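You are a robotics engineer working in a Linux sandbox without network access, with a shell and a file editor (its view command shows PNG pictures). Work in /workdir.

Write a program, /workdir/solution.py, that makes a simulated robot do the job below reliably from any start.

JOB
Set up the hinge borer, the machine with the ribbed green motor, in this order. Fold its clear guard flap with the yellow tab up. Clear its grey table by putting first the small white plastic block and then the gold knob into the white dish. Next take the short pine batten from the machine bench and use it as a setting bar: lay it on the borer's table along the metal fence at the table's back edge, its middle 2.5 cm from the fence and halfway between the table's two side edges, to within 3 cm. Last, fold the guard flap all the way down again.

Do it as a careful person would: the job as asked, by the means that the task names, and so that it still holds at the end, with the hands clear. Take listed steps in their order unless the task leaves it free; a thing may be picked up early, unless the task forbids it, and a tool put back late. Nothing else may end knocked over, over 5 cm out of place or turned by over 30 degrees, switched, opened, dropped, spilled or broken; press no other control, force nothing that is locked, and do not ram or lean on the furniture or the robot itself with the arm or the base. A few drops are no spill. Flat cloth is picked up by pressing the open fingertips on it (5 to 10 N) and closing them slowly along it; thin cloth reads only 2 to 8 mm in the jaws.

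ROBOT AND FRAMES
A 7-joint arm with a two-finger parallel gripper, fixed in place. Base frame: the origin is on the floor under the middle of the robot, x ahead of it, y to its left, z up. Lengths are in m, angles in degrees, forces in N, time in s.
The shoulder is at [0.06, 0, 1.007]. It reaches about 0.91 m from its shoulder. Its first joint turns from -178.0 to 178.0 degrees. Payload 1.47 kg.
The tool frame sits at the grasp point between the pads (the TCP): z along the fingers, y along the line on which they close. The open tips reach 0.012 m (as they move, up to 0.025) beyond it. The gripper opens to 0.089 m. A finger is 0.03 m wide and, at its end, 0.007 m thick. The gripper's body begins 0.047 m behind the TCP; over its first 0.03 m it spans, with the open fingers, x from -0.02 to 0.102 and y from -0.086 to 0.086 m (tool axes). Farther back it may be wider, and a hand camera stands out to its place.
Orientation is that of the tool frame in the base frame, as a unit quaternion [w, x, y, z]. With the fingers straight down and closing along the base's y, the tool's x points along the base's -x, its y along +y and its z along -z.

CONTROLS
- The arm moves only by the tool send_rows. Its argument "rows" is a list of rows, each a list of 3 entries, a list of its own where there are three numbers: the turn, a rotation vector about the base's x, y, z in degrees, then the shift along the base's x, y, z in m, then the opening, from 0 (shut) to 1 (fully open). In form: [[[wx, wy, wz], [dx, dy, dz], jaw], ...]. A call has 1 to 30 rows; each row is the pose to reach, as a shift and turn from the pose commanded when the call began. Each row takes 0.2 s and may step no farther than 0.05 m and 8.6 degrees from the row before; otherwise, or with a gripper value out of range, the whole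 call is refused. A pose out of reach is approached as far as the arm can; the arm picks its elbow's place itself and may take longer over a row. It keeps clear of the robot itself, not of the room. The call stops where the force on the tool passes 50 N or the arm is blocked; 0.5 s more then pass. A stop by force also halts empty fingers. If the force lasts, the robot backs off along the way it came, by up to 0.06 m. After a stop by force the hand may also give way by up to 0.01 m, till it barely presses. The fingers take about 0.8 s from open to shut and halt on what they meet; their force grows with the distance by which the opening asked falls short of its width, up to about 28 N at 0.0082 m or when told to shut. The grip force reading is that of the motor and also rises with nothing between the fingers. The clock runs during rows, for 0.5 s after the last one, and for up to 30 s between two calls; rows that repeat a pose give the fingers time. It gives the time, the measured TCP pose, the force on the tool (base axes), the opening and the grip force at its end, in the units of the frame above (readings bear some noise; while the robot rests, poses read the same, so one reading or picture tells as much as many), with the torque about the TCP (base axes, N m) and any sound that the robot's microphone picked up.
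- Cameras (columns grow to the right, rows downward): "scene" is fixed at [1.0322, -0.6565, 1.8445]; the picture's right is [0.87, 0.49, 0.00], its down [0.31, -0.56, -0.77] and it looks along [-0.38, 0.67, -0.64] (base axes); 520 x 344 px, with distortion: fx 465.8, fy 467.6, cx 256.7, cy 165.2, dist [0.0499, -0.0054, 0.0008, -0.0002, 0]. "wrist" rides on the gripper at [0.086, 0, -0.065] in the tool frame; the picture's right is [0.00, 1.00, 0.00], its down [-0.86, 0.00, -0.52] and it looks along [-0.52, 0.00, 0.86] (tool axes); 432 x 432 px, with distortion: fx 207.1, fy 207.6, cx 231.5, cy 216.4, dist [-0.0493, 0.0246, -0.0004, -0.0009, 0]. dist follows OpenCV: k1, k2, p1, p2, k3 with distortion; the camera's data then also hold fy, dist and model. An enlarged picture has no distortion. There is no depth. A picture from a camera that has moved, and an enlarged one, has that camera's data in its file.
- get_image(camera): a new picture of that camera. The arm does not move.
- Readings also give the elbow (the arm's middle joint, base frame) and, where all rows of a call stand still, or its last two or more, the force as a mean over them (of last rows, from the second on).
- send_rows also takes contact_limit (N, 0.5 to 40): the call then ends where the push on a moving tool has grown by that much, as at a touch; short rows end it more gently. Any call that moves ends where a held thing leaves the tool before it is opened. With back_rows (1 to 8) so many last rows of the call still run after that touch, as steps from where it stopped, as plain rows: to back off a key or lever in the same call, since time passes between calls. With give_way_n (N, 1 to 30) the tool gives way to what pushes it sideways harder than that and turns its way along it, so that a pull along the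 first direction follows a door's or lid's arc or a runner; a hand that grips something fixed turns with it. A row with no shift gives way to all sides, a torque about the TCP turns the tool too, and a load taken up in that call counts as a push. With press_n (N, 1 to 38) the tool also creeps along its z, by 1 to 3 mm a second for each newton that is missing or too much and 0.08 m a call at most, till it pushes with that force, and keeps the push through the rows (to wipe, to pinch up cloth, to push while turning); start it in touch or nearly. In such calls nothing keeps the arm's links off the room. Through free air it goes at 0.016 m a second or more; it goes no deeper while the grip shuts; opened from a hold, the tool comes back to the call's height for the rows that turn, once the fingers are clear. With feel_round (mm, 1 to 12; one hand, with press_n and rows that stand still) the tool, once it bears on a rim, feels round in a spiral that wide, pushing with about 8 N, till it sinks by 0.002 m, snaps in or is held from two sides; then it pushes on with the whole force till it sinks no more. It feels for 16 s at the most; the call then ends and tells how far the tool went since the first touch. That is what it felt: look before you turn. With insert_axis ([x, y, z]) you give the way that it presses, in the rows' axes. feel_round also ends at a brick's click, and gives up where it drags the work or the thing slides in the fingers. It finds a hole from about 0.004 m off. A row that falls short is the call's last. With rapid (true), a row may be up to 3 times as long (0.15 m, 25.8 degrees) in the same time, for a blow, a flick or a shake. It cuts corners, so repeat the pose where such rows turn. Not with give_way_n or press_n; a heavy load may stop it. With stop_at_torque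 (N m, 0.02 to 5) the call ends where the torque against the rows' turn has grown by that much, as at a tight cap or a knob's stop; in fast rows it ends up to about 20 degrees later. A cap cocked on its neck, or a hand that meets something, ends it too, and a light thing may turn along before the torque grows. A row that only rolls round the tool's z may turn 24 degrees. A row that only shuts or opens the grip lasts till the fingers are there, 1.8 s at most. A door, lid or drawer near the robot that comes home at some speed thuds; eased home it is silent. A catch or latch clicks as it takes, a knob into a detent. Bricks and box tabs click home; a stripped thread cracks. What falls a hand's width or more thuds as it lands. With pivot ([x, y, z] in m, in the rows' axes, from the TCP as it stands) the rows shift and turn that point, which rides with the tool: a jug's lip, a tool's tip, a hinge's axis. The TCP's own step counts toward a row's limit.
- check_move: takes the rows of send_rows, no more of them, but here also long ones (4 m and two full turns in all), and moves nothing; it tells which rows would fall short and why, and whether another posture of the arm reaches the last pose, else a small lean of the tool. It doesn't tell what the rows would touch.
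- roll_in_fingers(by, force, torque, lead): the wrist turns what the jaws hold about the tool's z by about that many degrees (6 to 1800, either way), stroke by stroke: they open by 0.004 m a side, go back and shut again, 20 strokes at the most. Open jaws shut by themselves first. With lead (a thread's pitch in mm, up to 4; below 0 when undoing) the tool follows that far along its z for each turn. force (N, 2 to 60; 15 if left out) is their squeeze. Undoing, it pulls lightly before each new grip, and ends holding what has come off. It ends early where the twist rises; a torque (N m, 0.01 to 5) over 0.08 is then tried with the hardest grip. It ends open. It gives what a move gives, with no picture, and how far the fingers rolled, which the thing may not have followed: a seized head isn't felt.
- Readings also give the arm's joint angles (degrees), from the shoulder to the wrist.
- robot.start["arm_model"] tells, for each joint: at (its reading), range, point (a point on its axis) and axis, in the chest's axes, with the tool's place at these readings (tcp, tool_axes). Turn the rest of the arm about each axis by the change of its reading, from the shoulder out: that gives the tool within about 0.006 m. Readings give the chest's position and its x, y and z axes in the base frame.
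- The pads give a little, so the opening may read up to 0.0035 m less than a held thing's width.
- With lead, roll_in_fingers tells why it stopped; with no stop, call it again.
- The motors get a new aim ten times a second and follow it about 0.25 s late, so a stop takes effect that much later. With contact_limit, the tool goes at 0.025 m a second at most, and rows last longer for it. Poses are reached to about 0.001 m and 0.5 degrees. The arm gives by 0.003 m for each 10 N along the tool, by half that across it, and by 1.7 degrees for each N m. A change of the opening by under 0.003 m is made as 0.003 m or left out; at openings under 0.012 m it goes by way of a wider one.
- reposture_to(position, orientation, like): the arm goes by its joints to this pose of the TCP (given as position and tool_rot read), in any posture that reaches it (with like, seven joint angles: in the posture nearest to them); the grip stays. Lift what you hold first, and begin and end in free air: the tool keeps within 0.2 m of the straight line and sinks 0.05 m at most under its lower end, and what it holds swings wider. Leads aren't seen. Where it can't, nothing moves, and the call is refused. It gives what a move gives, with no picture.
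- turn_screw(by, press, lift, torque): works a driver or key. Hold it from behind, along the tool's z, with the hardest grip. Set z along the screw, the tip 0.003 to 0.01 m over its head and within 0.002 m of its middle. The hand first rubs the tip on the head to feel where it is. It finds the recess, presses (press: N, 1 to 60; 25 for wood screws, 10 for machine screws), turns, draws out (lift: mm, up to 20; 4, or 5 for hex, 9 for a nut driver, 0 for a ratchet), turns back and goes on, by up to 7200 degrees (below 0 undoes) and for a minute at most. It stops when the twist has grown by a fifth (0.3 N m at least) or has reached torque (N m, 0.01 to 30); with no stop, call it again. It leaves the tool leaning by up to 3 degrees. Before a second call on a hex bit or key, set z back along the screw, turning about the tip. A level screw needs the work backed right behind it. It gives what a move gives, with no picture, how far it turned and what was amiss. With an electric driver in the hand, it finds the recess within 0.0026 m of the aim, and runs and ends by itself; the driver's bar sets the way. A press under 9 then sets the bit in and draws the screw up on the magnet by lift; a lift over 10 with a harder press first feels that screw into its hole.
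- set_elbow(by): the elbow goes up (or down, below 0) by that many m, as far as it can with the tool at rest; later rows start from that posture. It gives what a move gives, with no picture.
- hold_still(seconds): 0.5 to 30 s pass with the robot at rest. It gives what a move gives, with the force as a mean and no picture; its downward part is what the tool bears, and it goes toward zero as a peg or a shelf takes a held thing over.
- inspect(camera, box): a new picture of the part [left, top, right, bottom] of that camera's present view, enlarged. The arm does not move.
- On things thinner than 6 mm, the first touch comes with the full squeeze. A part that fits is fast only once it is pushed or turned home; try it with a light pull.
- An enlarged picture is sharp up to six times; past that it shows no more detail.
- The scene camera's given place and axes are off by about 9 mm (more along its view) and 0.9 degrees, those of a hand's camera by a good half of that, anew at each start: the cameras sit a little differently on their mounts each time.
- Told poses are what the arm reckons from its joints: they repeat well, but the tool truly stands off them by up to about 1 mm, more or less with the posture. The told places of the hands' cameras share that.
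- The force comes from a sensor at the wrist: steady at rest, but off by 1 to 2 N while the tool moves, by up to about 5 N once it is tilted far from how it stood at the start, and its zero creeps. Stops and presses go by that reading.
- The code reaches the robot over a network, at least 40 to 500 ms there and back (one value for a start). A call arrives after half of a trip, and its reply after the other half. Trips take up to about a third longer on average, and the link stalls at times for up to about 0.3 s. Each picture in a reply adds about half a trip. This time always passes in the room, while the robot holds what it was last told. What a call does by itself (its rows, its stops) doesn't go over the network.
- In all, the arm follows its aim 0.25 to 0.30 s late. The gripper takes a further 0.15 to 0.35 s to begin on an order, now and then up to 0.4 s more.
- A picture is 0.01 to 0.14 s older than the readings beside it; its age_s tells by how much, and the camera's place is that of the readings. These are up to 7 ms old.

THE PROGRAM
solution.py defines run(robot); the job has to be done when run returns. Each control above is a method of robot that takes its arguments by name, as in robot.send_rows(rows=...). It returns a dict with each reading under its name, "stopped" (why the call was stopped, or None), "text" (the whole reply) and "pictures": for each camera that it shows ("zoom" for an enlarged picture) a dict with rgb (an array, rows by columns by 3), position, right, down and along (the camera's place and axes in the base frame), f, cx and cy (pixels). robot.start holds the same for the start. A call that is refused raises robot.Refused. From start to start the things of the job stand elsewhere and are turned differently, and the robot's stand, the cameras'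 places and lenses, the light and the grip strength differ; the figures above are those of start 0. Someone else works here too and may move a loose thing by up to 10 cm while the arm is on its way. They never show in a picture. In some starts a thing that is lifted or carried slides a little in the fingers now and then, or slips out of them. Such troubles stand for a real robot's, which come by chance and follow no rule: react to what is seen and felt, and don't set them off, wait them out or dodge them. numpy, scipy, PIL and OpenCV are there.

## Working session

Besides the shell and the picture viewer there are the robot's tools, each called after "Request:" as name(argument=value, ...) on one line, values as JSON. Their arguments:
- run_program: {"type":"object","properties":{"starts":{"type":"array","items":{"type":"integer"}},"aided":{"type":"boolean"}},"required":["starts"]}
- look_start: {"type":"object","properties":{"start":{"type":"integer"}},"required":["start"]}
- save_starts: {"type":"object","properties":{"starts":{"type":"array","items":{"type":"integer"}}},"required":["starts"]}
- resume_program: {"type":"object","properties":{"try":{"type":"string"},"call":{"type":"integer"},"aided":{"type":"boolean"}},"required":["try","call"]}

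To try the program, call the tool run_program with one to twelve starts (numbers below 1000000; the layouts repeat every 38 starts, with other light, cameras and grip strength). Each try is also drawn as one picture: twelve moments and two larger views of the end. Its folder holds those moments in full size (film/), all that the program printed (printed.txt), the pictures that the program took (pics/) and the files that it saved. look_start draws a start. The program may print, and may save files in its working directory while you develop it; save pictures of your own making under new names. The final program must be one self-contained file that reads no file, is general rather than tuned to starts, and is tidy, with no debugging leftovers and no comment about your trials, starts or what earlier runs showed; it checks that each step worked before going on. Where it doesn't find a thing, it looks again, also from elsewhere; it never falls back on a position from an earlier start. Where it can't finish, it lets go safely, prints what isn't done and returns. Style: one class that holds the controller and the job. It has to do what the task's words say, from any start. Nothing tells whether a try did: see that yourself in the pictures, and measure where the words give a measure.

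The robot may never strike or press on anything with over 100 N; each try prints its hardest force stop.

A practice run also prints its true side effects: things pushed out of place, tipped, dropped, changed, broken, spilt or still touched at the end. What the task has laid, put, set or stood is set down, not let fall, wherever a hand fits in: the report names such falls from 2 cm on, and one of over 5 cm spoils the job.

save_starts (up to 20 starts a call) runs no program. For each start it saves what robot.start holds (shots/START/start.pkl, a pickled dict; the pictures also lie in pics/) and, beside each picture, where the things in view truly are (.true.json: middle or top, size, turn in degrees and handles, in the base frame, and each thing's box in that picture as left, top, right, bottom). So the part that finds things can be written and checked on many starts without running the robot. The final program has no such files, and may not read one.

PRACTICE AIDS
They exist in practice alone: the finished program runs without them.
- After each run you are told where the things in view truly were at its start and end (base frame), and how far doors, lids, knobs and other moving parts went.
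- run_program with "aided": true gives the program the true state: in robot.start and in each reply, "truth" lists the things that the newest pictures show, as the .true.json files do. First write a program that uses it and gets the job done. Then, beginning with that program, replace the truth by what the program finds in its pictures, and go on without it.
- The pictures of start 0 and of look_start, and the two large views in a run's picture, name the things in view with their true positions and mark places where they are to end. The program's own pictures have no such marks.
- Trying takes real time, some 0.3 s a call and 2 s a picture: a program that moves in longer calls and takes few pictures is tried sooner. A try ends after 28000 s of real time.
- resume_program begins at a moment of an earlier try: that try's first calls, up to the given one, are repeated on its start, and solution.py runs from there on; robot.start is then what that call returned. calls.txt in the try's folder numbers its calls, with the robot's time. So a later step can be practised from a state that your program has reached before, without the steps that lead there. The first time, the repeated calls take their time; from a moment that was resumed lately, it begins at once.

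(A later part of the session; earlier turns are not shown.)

Request:
run_program(starts=[89,98,107,114,115,116,117,118,119,120,121,122], aided=true)

```text
start 89: the program ran to its end; ended at 382 s after 162 calls; force stops 0; side effects: none; picture: runs/022_start89/film.png
truly, at the start (base frame, m): hinge borer guard middle [0.655, -0.302, 1.071], turned to -0.0 degrees (shut 0.0, open 100.0); corner block middle [0.537, -0.383, 0.95], turned -57.0 degrees; trinket dish middle [0.245, -0.48, 0.892], turned -20.0 degrees; door knob middle [0.768, -0.115, 0.952], turned -152.0 degrees; pine batten middle [0.373, -0.446, 0.894], turned 135.0 degrees; hinge borer table top [0.649, -0.295, 0.94], turned -135.0 degrees
truly, at the end (base frame, m): hinge borer guard middle [0.655, -0.302, 1.071], turned to 0.0 degrees (shut 0.0, open 100.0); corner block middle [0.256, -0.499, 0.898], turned -84.0 degrees; trinket dish middle [0.247, -0.483, 0.892], turned -22.0 degrees; door knob middle [0.251, -0.471, 0.9], turned 114.0 degrees; pine batten middle [0.702, -0.345, 0.954], turned 45.0 degrees; hinge borer table top [0.649, -0.295, 0.94], turned -135.0 degrees; hinge borer spindle middle [0.703, -0.35, 1.058], turned to 0.0 degrees (shut 0.0, open 360.0); hinge borer head middle [0.761, -0.407, 1.193], slid to -0.0 (shut 0.0, open 0.075); spare bits drawer middle [0.628, -0.215, 0.75], slid to 0.0 (shut 0.0, open 0.338); hinge borer switch middle [0.595, -0.531, 1.004], turned to -0.0 degrees (shut 0.0, open 50.0); stay unit middle [0.782, 0.066, 0.927], turned 45.0 degrees
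truly, parts that move: hinge borer guard turns from 0 (shut) to 100 (open) degrees: -0 at the start, -0 to 100 on the way, 0 at the end; hinge borer feed lever turns from 0 (shut) to 50 (open) degrees: -0 at the start, -0 to -0 on the way, -0 at the end; hinge borer spindle turns from 0 (shut) to 360 (open) degrees: 0 at the start, 0 to 0 on the way, 0 at the end; pillar drill guard turns from 0 (shut) to 95 (open) degrees: 90 at the start, 90 to 90 on the way, 90 at the end; hinge borer switch turns from 0 (shut) to 50 (open) degrees: -0 at the start, -0 to -0 on the way, -0 at the end; pillar drill spindle turns from 0 (shut) to 360 (open) degrees: 0 at the start, 0 to 0 on the way, 0 at the end; pillar drill quill slides from 0 (shut) to 70 (open) mm: -0 at the start, -0 to -0 on the way, -0 at the end; pillar drill switch turns from 0 (shut) to 50 (open) degrees: -0 at the start, -0 to -0 on the way, -0 at the end
q0.83 t382 n162 27:guard98 38:take-block-h-12/p0/r-0-True 40:LOST 48:take-block-h5/p0/r0-True 66:take-knob-h30/p12/r0-True 68:LOST 79:take-knob-h-105/p0/r-0-True 88:drag 99:drag 114:take-batten-h-0/p0/r-0-True 123:push_batten 157:guard0

start 98: the program ran to its end; ended at 282 s after 130 calls; force stops 0; side effects: none; picture: runs/022_start98/film.png
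truly, at the start (base frame, m): hinge borer guard middle [0.627, 0.0, 1.071], turned to -0.0 degrees (shut 0.0, open 100.0); corner block middle [0.587, -0.047, 0.95], turned -118.0 degrees; trinket dish middle [0.439, -0.489, 0.892], turned 108.0 degrees; door knob middle [0.681, 0.033, 0.952], turned 32.0 degrees; pine batten middle [0.724, -0.365, 0.894], turned 180.0 degrees; hinge borer table top [0.618, 0.0, 0.94], turned -90.0 degrees
truly, at the end (base frame, m): hinge borer guard middle [0.627, 0.0, 1.071], turned to 0.0 degrees (shut 0.0, open 100.0); corner block middle [0.427, -0.499, 0.898], turned -145.0 degrees; trinket dish middle [0.442, -0.49, 0.892], turned 115.0 degrees; door knob middle [0.455, -0.489, 0.9], turned 37.0 degrees; pine batten middle [0.689, -0.002, 0.954], turned -90.0 degrees; hinge borer table top [0.618, 0.0, 0.94], turned -90.0 degrees; stay unit middle [0.462, 0.35, 0.927], turned 90.0 degrees; hinge borer head middle [0.776, 0.0, 1.193], slid to -0.0 (shut 0.0, open 0.075); spare bits drawer middle [0.546, 0.042, 0.75], slid to 0.0 (shut 0.0, open 0.338)
truly, parts that move: hinge borer guard turns from 0 (shut) to 100 (open) degrees: -0 at the start, -0 to 100 on the way, 0 at the end; hinge borer switch turns from 0 (shut) to 50 (open) degrees: -0 at the start, -0 to -0 on the way, -0 at the end; pillar drill guard turns from 0 (shut) to 95 (open) degrees: 90 at the start, 90 to 90 on the way, 90 at the end; pillar drill quill slides from 0 (shut) to 70 (open) mm: -0 at the start, -0 to -0 on the way, -0 at the end; pillar drill switch turns from 0 (shut) to 50 (open) degrees: -0 at the start, -0 to -0 on the way, -0 at the end; edge tape drawer slides from 0 (shut) to 338 (open) mm: 0 at the start, 0 to 0 on the way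, 0 at the end; hinge borer head slides from 0 (shut) to 75 (open) mm: -0 at the start, -0 to -0 on the way, -0 at the end; pillar drill spindle turns from 0 (shut) to 360 (open) degrees: 0 at the start, 0 to 0 on the way, 0 at the end
q0.86 t282 n130 20:guard99 28:take-block-h62/p35/r180-True 36:sweep_out 61:take-knob-h-15/p24/r-0-True 79:take-batten-h0/p28/r180-True 89:push_batten 124:guard0

start 107: the program ran to its end; ended at 271 s after 124 calls; force stops 0; side effects: none; picture: runs/022_start107/film.png
truly, at the start (base frame, m): hinge borer guard middle [0.627, 0.0, 1.071], turned to -0.0 degrees (shut 0.0, open 100.0); corner block middle [0.587, -0.068, 0.95], turned 144.0 degrees; trinket dish middle [0.458, -0.512, 0.892], turned 112.0 degrees; door knob middle [0.666, 0.069, 0.952], turned -171.0 degrees; pine batten middle [0.702, -0.32, 0.894], turned -180.0 degrees; hinge borer table top [0.617, 0.0, 0.94], turned -90.0 degrees; hinge borer spindle middle [0.695, 0.0, 1.058], turned to 0.0 degrees (shut 0.0, open 360.0)
truly, at the end (base frame, m): hinge borer guard middle [0.627, 0.0, 1.071], turned to 0.0 degrees (shut 0.0, open 100.0); corner block middle [0.457, -0.505, 0.898], turned 88.0 degrees; trinket dish middle [0.458, -0.512, 0.892], turned 112.0 degrees; door knob middle [0.459, -0.529, 0.9], turned 176.0 degrees; pine batten middle [0.689, 0.002, 0.954], turned 90.0 degrees; hinge borer table top [0.617, 0.0, 0.94], turned -90.0 degrees; hinge borer spindle middle [0.695, 0.0, 1.058], turned to 0.0 degrees (shut 0.0, open 360.0); stay unit middle [0.5, 0.377, 0.927], turned 90.0 degrees; hinge borer head middle [0.776, 0.0, 1.193], slid to -0.0 (shut 0.0, open 0.075); spare bits drawer middle [0.546, 0.043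, 0.75], slid to 0.0 (shut 0.0, open 0.338)
truly, parts that move: hinge borer guard turns from 0 (shut) to 100 (open) degrees: -0 at the start, -0 to 100 on the way, 0 at the end; hinge borer spindle turns from 0 (shut) to 360 (open) degrees: 0 at the start, 0 to 0 on the way, 0 at the end; hinge borer switch turns from 0 (shut) to 50 (open) degrees: -0 at the start, -0 to -0 on the way, -0 at the end; pillar drill guard turns from 0 (shut) to 95 (open) degrees: 90 at the start, 90 to 90 on the way, 90 at the end; pillar drill spindle turns from 0 (shut) to 360 (open) degrees: 0 at the start, 0 to 0 on the way, 0 at the end; pillar drill quill slides from 0 (shut) to 70 (open) mm: -0 at the start, -0 to -0 on the way, -0 at the end; pillar drill switch turns from 0 (shut) to 50 (open) degrees: -0 at the start, -0 to -0 on the way, -0 at the end; hinge borer head slides from 0 (shut) to 75 (open) mm: -0 at the start, -0 to -0 on the way, -0 at the end
q0.86 t271 n124 24:guard98 33:take-block-h-36/p66/r0-True 51:take-knob-h-45/p44/r180-True 60:drag 81:take-batten-h-1/p15/r-0-True 90:push_batten 119:guard2

start 114: the program ran to its end; ended at 297 s after 138 calls; force stops 0; side effects: none; picture: runs/022_start114/film.png
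truly, at the start (base frame, m): hinge borer guard middle [0.514, 0.443, 1.071], turned to -0.0 degrees (shut 0.0, open 100.0); corner block middle [0.639, 0.358, 0.95], turned -164.0 degrees; trinket dish middle [0.746, -0.052, 0.892], turned -140.0 degrees; door knob middle [0.334, 0.52, 0.952], turned 131.0 degrees; pine batten middle [0.826, 0.164, 0.894], turned -135.0 degrees; hinge borer table top [0.507, 0.437, 0.94], turned -45.0 degrees
truly, at the end (base frame, m): hinge borer guard middle [0.514, 0.443, 1.071], turned to 0.0 degrees (shut 0.0, open 100.0); corner block middle [0.735, -0.052, 0.898], turned 177.0 degrees; trinket dish middle [0.745, -0.054, 0.892], turned -136.0 degrees; door knob middle [0.77, -0.05, 0.905], turned -1.0 degrees; pine batten middle [0.559, 0.489, 0.954], turned -45.0 degrees; hinge borer table top [0.507, 0.437, 0.94], turned -45.0 degrees; stay unit middle [0.197, 0.58, 0.927], turned 135.0 degrees; hinge borer head middle [0.619, 0.549, 1.193], slid to -0.0 (shut 0.0, open 0.075); spare bits drawer middle [0.427, 0.416, 0.75], slid to 0.0 (shut 0.0, open 0.338)
truly, parts that move: hinge borer guard turns from 0 (shut) to 100 (open) degrees: -0 at the start, -0 to 100 on the way, 0 at the end; hinge borer head slides from 0 (shut) to 75 (open) mm: -0 at the start, -0 to -0 on the way, -0 at the end; pillar drill spindle turns from 0 (shut) to 360 (open) degrees: 0 at the start, 0 to 0 on the way, 0 at the end; edge tape drawer slides from 0 (shut) to 338 (open) mm: 0 at the start, 0 to 0 on the way, 0 at the end; hinge borer switch turns from 0 (shut) to 50 (open) degrees: -0 at the start, -0 to -0 on the way, -0 at the end; spare bits drawer slides from 0 (shut) to 338 (open) mm: 0 at the start, 0 to 0 on the way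, 0 at the end; hinge borer spindle turns from 0 (shut) to 360 (open) degrees: 0 at the start, 0 to 0 on the way, 0 at the end
q0.88 t297 n138 26:guard97 33:guard99 43:take-block-h-28/p55/r-0-True 62:none-knob 63:take-knob-h-105/p0/r-0-False 64:none-knob 74:take-knob-h105/p0/r0-True 90:take-batten-h-0/p52/r0-True 100:push_batten 119:ERR-knob8 132:guard0

start 115: the program ran to its end; ended at 333 s after 166 calls; force stops 0; side effects: none; picture: runs/022_start115/film.png
truly, at the start (base frame, m): hinge borer guard middle [0.514, 0.302, 1.071], turned to -0.0 degrees (shut 0.0, open 100.0); corner block middle [0.484, 0.313, 0.95], turned -119.0 degrees; trinket dish middle [0.692, -0.132, 0.892], turned -5.0 degrees; door knob middle [0.469, 0.391, 0.952], turned -7.0 degrees; pine batten middle [0.815, 0.105, 0.894], turned -135.0 degrees; hinge borer table top [0.507, 0.295, 0.94], turned -45.0 degrees
truly, at the end (base frame, m): hinge borer guard middle [0.514, 0.302, 1.071], turned to -0.0 degrees (shut 0.0, open 100.0); corner block middle [0.681, -0.134, 0.898], turned -171.0 degrees; trinket dish middle [0.693, -0.132, 0.892], turned -6.0 degrees; door knob middle [0.706, -0.124, 0.9], turned 31.0 degrees; pine batten middle [0.56, 0.346, 0.954], turned -45.0 degrees; hinge borer table top [0.507, 0.295, 0.94], turned -45.0 degrees; hinge borer spindle middle [0.562, 0.35, 1.058], turned to 0.0 degrees (shut 0.0, open 360.0); hinge borer head middle [0.619, 0.407, 1.193], slid to -0.0 (shut 0.0, open 0.075); spare bits drawer middle [0.427, 0.275, 0.75], slid to 0.0 (shut 0.0, open 0.338); stay unit middle [0.16, 0.477, 0.927], turned 135.0 degrees
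truly, parts that move: hinge borer guard turns from 0 (shut) to 100 (open) degrees: -0 at the start, -0 to 100 on the way, -0 at the end; hinge borer spindle turns from 0 (shut) to 360 (open) degrees: 0 at the start, 0 to 0 on the way, 0 at the end; hinge borer head slides from 0 (shut) to 75 (open) mm: -0 at the start, -0 to -0 on the way, -0 at the end; hinge borer feed lever turns from 0 (shut) to 50 (open) degrees: -0 at the start, -0 to -0 on the way, -0 at the end; hinge borer switch turns from 0 (shut) to 50 (open) degrees: -0 at the start, -0 to -0 on the way, -0 at the end; pillar drill guard turns from 0 (shut) to 95 (open) degrees: 90 at the start, 90 to 90 on the way, 90 at the end; pillar drill spindle turns from 0 (shut) to 360 (open) degrees: 0 at the start, 0 to 0 on the way, 0 at the end; pillar drill quill slides from 0 (shut) to 70 (open) mm: -0 at the start, -0 to -0 on the way, -0 at the end
q0.82 t333 n166 30:guard96 37:guard97 46:take-block-h-74/p44/r180-True 50:ERR-dish17 55:ERR-dish16 73:take-knob-h-75/p24/r180-True 74:LOST 87:take-knob-h-60/p24/r180-True 91:ERR-dish20 91:ERR-block40 109:ERR-batten7 111:take-batten-h-0/p28/r180-True 120:push_batten 161:guard0

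start 116: the program ran to its end; ended at 253 s after 128 calls; force stops 0; side effects: none; picture: runs/022_start116/film.png
truly, at the start (base frame, m): hinge borer guard middle [0.577, 0.05, 1.071], turned to -0.0 degrees (shut 0.0, open 100.0); corner block middle [0.574, -0.142, 0.95], turned -86.0 degrees; trinket dish middle [0.395, -0.419, 0.892], turned 149.0 degrees; door knob middle [0.51, 0.105, 0.952], turned 49.0 degrees; pine batten middle [0.516, -0.298, 0.894], turned 180.0 degrees; hinge borer table top [0.568, 0.05, 0.94], turned -90.0 degrees; hinge borer spindle middle [0.645, 0.05, 1.058], turned to 0.0 degrees (shut 0.0, open 360.0); hinge borer head middle [0.726, 0.05, 1.193], slid to -0.0 (shut 0.0, open 0.075); hinge borer feed lever middle [0.689, -0.113, 1.509], turned to -0.0 degrees (shut 0.0, open 50.0)
truly, at the end (base frame, m): hinge borer guard middle [0.576, 0.05, 1.071], turned to 0.1 degrees (shut 0.0, open 100.0); corner block middle [0.39, -0.427, 0.898], turned -121.0 degrees; trinket dish middle [0.394, -0.42, 0.892], turned 150.0 degrees; door knob middle [0.399, -0.403, 0.9], turned -27.0 degrees; pine batten middle [0.64, 0.047, 0.954], turned 90.0 degrees; hinge borer table top [0.568, 0.05, 0.94], turned -90.0 degrees; hinge borer spindle middle [0.645, 0.05, 1.058], turned to 0.0 degrees (shut 0.0, open 360.0); stay unit middle [0.406, 0.4, 0.927], turned 90.0 degrees; hinge borer head middle [0.726, 0.05, 1.193], slid to -0.0 (shut 0.0, open 0.075); spare bits drawer middle [0.496, 0.092, 0.75], slid to 0.0 (shut 0.0, open 0.338)
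truly, parts that move: hinge borer guard turns from 0 (shut) to 100 (open) degrees: -0 at the start, -0 to 100 on the way, 0.1 at the end; hinge borer spindle turns from 0 (shut) to 360 (open) degrees: 0 at the start, 0 to 0 on the way, 0 at the end; hinge borer head slides from 0 (shut) to 75 (open) mm: -0 at the start, -0 to -0 on the way, -0 at the end; hinge borer feed lever turns from 0 (shut) to 50 (open) degrees: -0 at the start, -0 to -0 on the way, -0 at the end; hinge borer switch turns from 0 (shut) to 50 (open) degrees: -0 at the start, -0 to -0 on the way, -0 at the end; pillar drill guard turns from 0 (shut) to 95 (open) degrees: 90 at the start, 90 to 90 on the way, 90 at the end; pillar drill switch turns from 0 (shut) to 50 (open) degrees: -0 at the start, -0 to -0 on the way, -0 at the end; pillar drill spindle turns from 0 (shut) to 360 (open) degrees: 0 at the start, 0 to 0 on the way, 0 at the end
q0.84 t253 n128 28:guard100 38:take-block-h-86/p0/r0-True 58:take-knob-h-30/p24/r180-True 74:take-batten-h0/p0/r0-True 83:push_batten 123:guard0

start 117: the program ran to its end; ended at 252 s after 122 calls; force stops 0; side effects: none; picture: runs/022_start117/film.png
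truly, at the start (base frame, m): hinge borer guard middle [0.577, 0.0, 1.071], turned to -0.0 degrees (shut 0.0, open 100.0); corner block middle [0.501, -0.199, 0.95], turned 56.0 degrees; trinket dish middle [0.442, -0.46, 0.892], turned 103.0 degrees; door knob middle [0.519, 0.078, 0.952], turned 51.0 degrees; pine batten middle [0.527, -0.352, 0.894], turned -180.0 degrees; hinge borer table top [0.567, 0.0, 0.94], turned -90.0 degrees; pillar drill guard middle [0.533, -0.63, 1.254], turned to 90.0 degrees (shut 0.0, open 95.0); pillar drill switch middle [0.547, -0.622, 1.374], turned to -0.0 degrees (shut 0.0, open 50.0); hinge borer switch middle [0.697, -0.205, 1.004], turned to -0.0 degrees (shut 0.0, open 50.0)
truly, at the end (base frame, m): hinge borer guard middle [0.577, 0.0, 1.071], turned to -0.0 degrees (shut 0.0, open 100.0); corner block middle [0.432, -0.464, 0.898], turned 35.0 degrees; trinket dish middle [0.442, -0.457, 0.892], turned 108.0 degrees; door knob middle [0.458, -0.45, 0.9], turned -72.0 degrees; pine batten middle [0.64, -0.001, 0.954], turned 90.0 degrees; hinge borer table top [0.567, 0.0, 0.94], turned -90.0 degrees; hinge borer spindle middle [0.645, 0.0, 1.058], turned to 0.0 degrees (shut 0.0, open 360.0); stay unit middle [0.406, 0.35, 0.927], turned 90.0 degrees; hinge borer head middle [0.726, 0.0, 1.193], slid to -0.0 (shut 0.0, open 0.075); spare bits drawer middle [0.496, 0.043, 0.75], slid to 0.0 (shut 0.0, open 0.338)
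truly, parts that move: hinge borer guard turns from 0 (shut) to 100 (open) degrees: -0 at the start, -0 to 100 on the way, -0 at the end; pillar drill guard turns from 0 (shut) to 95 (open) degrees: 90 at the start, 90 to 90 on the way, 90 at the end; pillar drill switch turns from 0 (shut) to 50 (open) degrees: -0 at the start, -0 to -0 on the way, -0 at the end; hinge borer switch turns from 0 (shut) to 50 (open) degrees: -0 at the start, -0 to -0 on the way, -0 at the end; pillar drill spindle turns from 0 (shut) to 360 (open) degrees: 0 at the start, 0 to 0 on the way, 0 at the end; hinge borer spindle turns from 0 (shut) to 360 (open) degrees: 0 at the start, 0 to 0 on the way, 0 at the end; edge tape drawer slides from 0 (shut) to 338 (open) mm: 0 at the start, 0 to 0 on the way, 0 at the end; hinge borer head slides from 0 (shut) to 75 (open) mm: -0 at the start, -0 to -0 on the way, -0 at the end
q0.80 t252 n122 28:guard99 36:take-block-h55/p0/r0-True 56:take-knob-h-60/p24/r180-True 65:ERR-knob9 75:take-batten-h0/p0/r0-True 85:push_batten 117:guard0

start 118: the program ran to its end; ended at 364 s after 152 calls; force stops 0; side effects: none; picture: runs/022_start118/film.png
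truly, at the start (base frame, m): hinge borer guard middle [0.514, -0.302, 1.071], turned to -0.0 degrees (shut 0.0, open 100.0); corner block middle [0.491, -0.38, 0.95], turned -100.0 degrees; trinket dish middle [0.123, -0.532, 0.892], turned -78.0 degrees; door knob middle [0.63, -0.275, 0.952], turned 137.0 degrees; pine batten middle [0.31, -0.699, 0.894], turned 135.0 degrees; hinge borer table top [0.507, -0.295, 0.94], turned -135.0 degrees
truly, at the end (base frame, m): hinge borer guard middle [0.514, -0.302, 1.071], turned to 0.1 degrees (shut 0.0, open 100.0); corner block middle [0.112, -0.545, 0.898], turned -128.0 degrees; trinket dish middle [0.124, -0.531, 0.892], turned -78.0 degrees; door knob middle [0.132, -0.519, 0.9], turned 175.0 degrees; pine batten middle [0.559, -0.345, 0.954], turned -135.0 degrees; hinge borer table top [0.507, -0.295, 0.94], turned -135.0 degrees; hinge borer spindle middle [0.562, -0.35, 1.058], turned to 0.0 degrees (shut 0.0, open 360.0); stay unit middle [0.682, 0.025, 0.927], turned 45.0 degrees; hinge borer head middle [0.619, -0.407, 1.193], slid to -0.0 (shut 0.0, open 0.075); spare bits drawer middle [0.487, -0.215, 0.75], slid to 0.0 (shut 0.0, open 0.338)
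truly, parts that move: hinge borer guard turns from 0 (shut) to 100 (open) degrees: -0 at the start, -0 to 100 on the way, 0.1 at the end; pillar drill spindle turns from 0 (shut) to 360 (open) degrees: 0 at the start, 0 to 0 on the way, 0 at the end; hinge borer switch turns from 0 (shut) to 50 (open) degrees: -0 at the start, -0 to -0 on the way, -0 at the end; edge tape drawer slides from 0 (shut) to 338 (open) mm: 0 at the start, 0 to 0 on the way, 0 at the end; hinge borer spindle turns from 0 (shut) to 360 (open) degrees: 0 at the start, 0 to 0 on the way, 0 at the end; hinge borer head slides from 0 (shut) to 75 (open) mm: -0 at the start, -0 to -0 on the way, -0 at the end; spare bits drawer slides from 0 (shut) to 338 (open) mm: 0 at the start, 0 to 0 on the way, 0 at the end
q0.86 t363 n152 11:NOVIEW 23:guard100 32:take-block-h37/p44/r180-True 35:ERR-dish10 54:take-knob-h0/p66/r0-True 56:LOST 69:take-knob-h-105/p0/r-0-False 76:take-knob-h-150/p0/r-0-True 92:take-batten-h-18/p30/r-21-True 104:push_batten 147:guard1

start 119: the program ran to its end; ended at 268 s after 133 calls; force stops 0; side effects: none; picture: runs/022_start119/film.png
truly, at the start (base frame, m): hinge borer guard middle [0.677, -0.05, 1.071], turned to -0.0 degrees (shut 0.0, open 100.0); corner block middle [0.629, -0.1, 0.95], turned 77.0 degrees; trinket dish middle [0.497, -0.479, 0.892], turned -66.0 degrees; door knob middle [0.655, 0.082, 0.952], turned 86.0 degrees; pine batten middle [0.741, -0.498, 0.894], turned -180.0 degrees; hinge borer table top [0.668, -0.05, 0.94], turned -90.0 degrees
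truly, at the end (base frame, m): hinge borer guard middle [0.677, -0.05, 1.071], turned to 0.0 degrees (shut 0.0, open 100.0); corner block middle [0.506, -0.472, 0.898], turned 42.0 degrees; trinket dish middle [0.497, -0.479, 0.892], turned -66.0 degrees; pine batten middle [0.739, -0.054, 0.954], turned 90.0 degrees; hinge borer table top [0.668, -0.05, 0.94], turned -90.0 degrees; hinge borer spindle middle [0.745, -0.05, 1.058], turned to 0.0 degrees (shut 0.0, open 360.0); stay unit middle [0.527, 0.3, 0.927], turned 90.0 degrees; hinge borer head middle [0.826, -0.05, 1.193], slid to -0.0 (shut 0.0, open 0.075); spare bits drawer middle [0.596, -0.007, 0.75], slid to 0.0 (shut 0.0, open 0.338)
truly, parts that move: hinge borer guard turns from 0 (shut) to 100 (open) degrees: -0 at the start, -0 to 100 on the way, 0 at the end; hinge borer spindle turns from 0 (shut) to 360 (open) degrees: 0 at the start, 0 to 0 on the way, 0 at the end; hinge borer head slides from 0 (shut) to 75 (open) mm: -0 at the start, -0 to -0 on the way, -0 at the end; edge tape drawer slides from 0 (shut) to 338 (open) mm: 0 at the start, 0 to 0 on the way, 0 at the end; hinge borer switch turns from 0 (shut) to 50 (open) degrees: -0 at the start, -0 to -0 on the way, -0 at the end; spare bits drawer slides from 0 (shut) to 338 (open) mm: 0 at the start, 0 to 0 on the way, 0 at the end
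q0.80 t268 n133 26:guard100 35:take-block-h76/p35/r180-True 52:ERR-knob11 53:take-knob-h15/p0/r0-False 65:take-knob-h0/p12/r0-True 85:take-batten-h-12/p41/r-15-True 92:push_batten 126:guard2

start 120: the program ran to its end; ended at 331 s after 127 calls; force stops 0; side effects: none; picture: runs/022_start120/film.png
truly, at the start (base frame, m): hinge borer guard middle [0.584, -0.372, 1.071], turned to -0.0 degrees (shut 0.0, open 100.0); corner block middle [0.438, -0.398, 0.95], turned -118.0 degrees; trinket dish middle [0.199, -0.578, 0.892], turned 60.0 degrees; door knob middle [0.671, -0.329, 0.952], turned -122.0 degrees; pine batten middle [0.41, -0.778, 0.894], turned 135.0 degrees; hinge borer table top [0.578, -0.366, 0.94], turned -135.0 degrees
truly, at the end (base frame, m): hinge borer guard middle [0.584, -0.372, 1.071], turned to 0.1 degrees (shut 0.0, open 100.0); corner block middle [0.183, -0.581, 0.898], turned -168.0 degrees; trinket dish middle [0.196, -0.578, 0.892], turned 60.0 degrees; door knob middle [0.209, -0.58, 0.9], turned 178.0 degrees; pine batten middle [0.629, -0.418, 0.954], turned -135.0 degrees; hinge borer table top [0.578, -0.366, 0.94], turned -135.0 degrees; hinge borer head middle [0.69, -0.478, 1.193], slid to -0.0 (shut 0.0, open 0.075); spare bits drawer middle [0.558, -0.286, 0.75], slid to 0.0 (shut 0.0, open 0.338); stay unit middle [0.733, -0.045, 0.927], turned 45.0 degrees; hinge borer switch middle [0.524, -0.602, 1.004], turned to -0.0 degrees (shut 0.0, open 50.0)
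truly, parts that move: hinge borer guard turns from 0 (shut) to 100 (open) degrees: -0 at the start, -0 to 100 on the way, 0.1 at the end; hinge borer head slides from 0 (shut) to 75 (open) mm: -0 at the start, -0 to -0 on the way, -0 at the end; hinge borer switch turns from 0 (shut) to 50 (open) degrees: -0 at the start, -0 to -0 on the way, -0 at the end; edge tape drawer slides from 0 (shut) to 338 (open) mm: 0 at the start, 0 to 0 on the way, 0 at the end; pillar drill spindle turns from 0 (shut) to 360 (open) degrees: 0 at the start, 0 to 0 on the way, 0 at the end; spare bits drawer slides from 0 (shut) to 338 (open) mm: 0 at the start, 0 to 0 on the way, 0 at the end; hinge borer spindle turns from 0 (shut) to 360 (open) degrees: 0 at the start, 0 to 0 on the way, 0 at the end
q0.84 t331 n127 24:guard97 31:guard98 44:take-block-h108/p12/r0-True 63:take-knob-h-45/p35/r180-True 72:ERR-knob10 82:take-batten-h-12/p41/r-15-True 89:push_batten 121:guard0

start 121: the program ran to its end; ended at 289 s after 124 calls; force stops 0; side effects: none; picture: runs/022_start121/film.png
truly, at the start (base frame, m): hinge borer guard middle [0.514, -0.514, 1.071], turned to -0.0 degrees (shut 0.0, open 100.0); corner block middle [0.344, -0.603, 0.95], turned 64.0 degrees; trinket dish middle [0.021, -0.744, 0.892], turned -175.0 degrees; door knob middle [0.629, -0.482, 0.952], turned 99.0 degrees; pine batten middle [0.248, -0.763, 0.894], turned 135.0 degrees; hinge borer table top [0.507, -0.507, 0.94], turned -135.0 degrees
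truly, at the end (base frame, m): hinge borer guard middle [0.514, -0.514, 1.071], turned to 0.2 degrees (shut 0.0, open 100.0); corner block middle [0.034, -0.734, 0.898], turned 40.0 degrees; trinket dish middle [0.02, -0.739, 0.892], turned -171.0 degrees; door knob middle [0.009, -0.747, 0.9], turned 8.0 degrees; pine batten middle [0.561, -0.557, 0.954], turned -135.0 degrees; hinge borer table top [0.507, -0.507, 0.94], turned -135.0 degrees; hinge borer spindle middle [0.562, -0.562, 1.058], turned to 0.0 degrees (shut 0.0, open 360.0); stay unit middle [0.659, -0.19, 0.927], turned 45.0 degrees; hinge borer head middle [0.619, -0.619, 1.193], slid to -0.0 (shut 0.0, open 0.075); spare bits drawer middle [0.487, -0.427, 0.75], slid to 0.0 (shut 0.0, open 0.338)
truly, parts that move: hinge borer guard turns from 0 (shut) to 100 (open) degrees: -0 at the start, -0 to 100 on the way, 0.2 at the end; pillar drill spindle turns from 0 (shut) to 360 (open) degrees: 0 at the start, 0 to 0 on the way, 0 at the end; edge tape drawer slides from 0 (shut) to 338 (open) mm: 0 at the start, 0 to 0 on the way, 0 at the end; hinge borer spindle turns from 0 (shut) to 360 (open) degrees: 0 at the start, 0 to 0 on the way, 0 at the end; hinge borer switch turns from 0 (shut) to 50 (open) degrees: -0 at the start, -0 to -0 on the way, -0 at the end; hinge borer head slides from 0 (shut) to 75 (open) mm: -0 at the start, -0 to -0 on the way, -0 at the end; spare bits drawer slides from 0 (shut) to 338 (open) mm: 0 at the start, 0 to 0 on the way, 0 at the end
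q0.78 t289 n124 23:guard100 33:take-block-h-71/p12/r-0-True 55:take-knob-h0/p55/r0-True 78:take-batten-h-0/p28/r180-True 87:push_batten 118:guard2

start 122: the program ran to its end; ended at 277 s after 135 calls; force stops 0; side effects: none; picture: runs/022_start122/film.png
truly, at the start (base frame, m): hinge borer guard middle [0.443, -0.443, 1.071], turned to -0.0 degrees (shut 0.0, open 100.0); corner block middle [0.354, -0.633, 0.95], turned -50.0 degrees; trinket dish middle [0.032, -0.664, 0.892], turned 160.0 degrees; door knob middle [0.595, -0.401, 0.952], turned -134.0 degrees; pine batten middle [0.166, -0.623, 0.894], turned 135.0 degrees; hinge borer table top [0.437, -0.437, 0.94], turned -135.0 degrees; hinge borer spindle middle [0.491, -0.492, 1.058], turned to 0.0 degrees (shut 0.0, open 360.0); hinge borer head middle [0.548, -0.549, 1.193], slid to -0.0 (shut 0.0, open 0.075)
truly, at the end (base frame, m): hinge borer guard middle [0.443, -0.443, 1.071], turned to 0.1 degrees (shut 0.0, open 100.0); corner block middle [0.038, -0.67, 0.898], turned -80.0 degrees; trinket dish middle [0.036, -0.659, 0.892], turned 157.0 degrees; door knob middle [0.039, -0.644, 0.9], turned -169.0 degrees; pine batten middle [0.489, -0.487, 0.954], turned 45.0 degrees; hinge borer table top [0.437, -0.437, 0.94], turned -135.0 degrees; hinge borer spindle middle [0.491, -0.492, 1.058], turned to 0.0 degrees (shut 0.0, open 360.0); stay unit middle [0.576, -0.081, 0.927], turned 45.0 degrees; hinge borer head middle [0.548, -0.549, 1.193], slid to -0.0 (shut 0.0, open 0.075); spare bits drawer middle [0.416, -0.356, 0.75], slid to 0.0 (shut 0.0, open 0.338)
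truly, parts that move: hinge borer guard turns from 0 (shut) to 100 (open) degrees: -0 at the start, -0 to 100 on the way, 0.1 at the end; hinge borer spindle turns from 0 (shut) to 360 (open) degrees: 0 at the start, 0 to 0 on the way, 0 at the end; hinge borer head slides from 0 (shut) to 75 (open) mm: -0 at the start, -0 to -0 on the way, -0 at the end; pillar drill guard turns from 0 (shut) to 95 (open) degrees: 90 at the start, 90 to 90 on the way, 90 at the end; hinge borer switch turns from 0 (shut) to 50 (open) degrees: -0 at the start, -0 to -0 on the way, -0 at the end; pillar drill spindle turns from 0 (shut) to 360 (open) degrees: 0 at the start, 0 to 0 on the way, 0 at the end; pillar drill quill slides from 0 (shut) to 70 (open) mm: -0 at the start, -0 to -0 on the way, -0 at the end; edge tape drawer slides from 0 (shut) to 338 (open) mm: 0 at the start, 0 to 0 on the way, 0 at the end
q0.82 t277 n135 24:guard99 34:take-block-h-4/p12/r180-True 42:sweep_out 43:drag 68:take-knob-h-30/p12/r-0-True 87:take-batten-h52/p25/r55-True 93:push_batten 129:guard1
```

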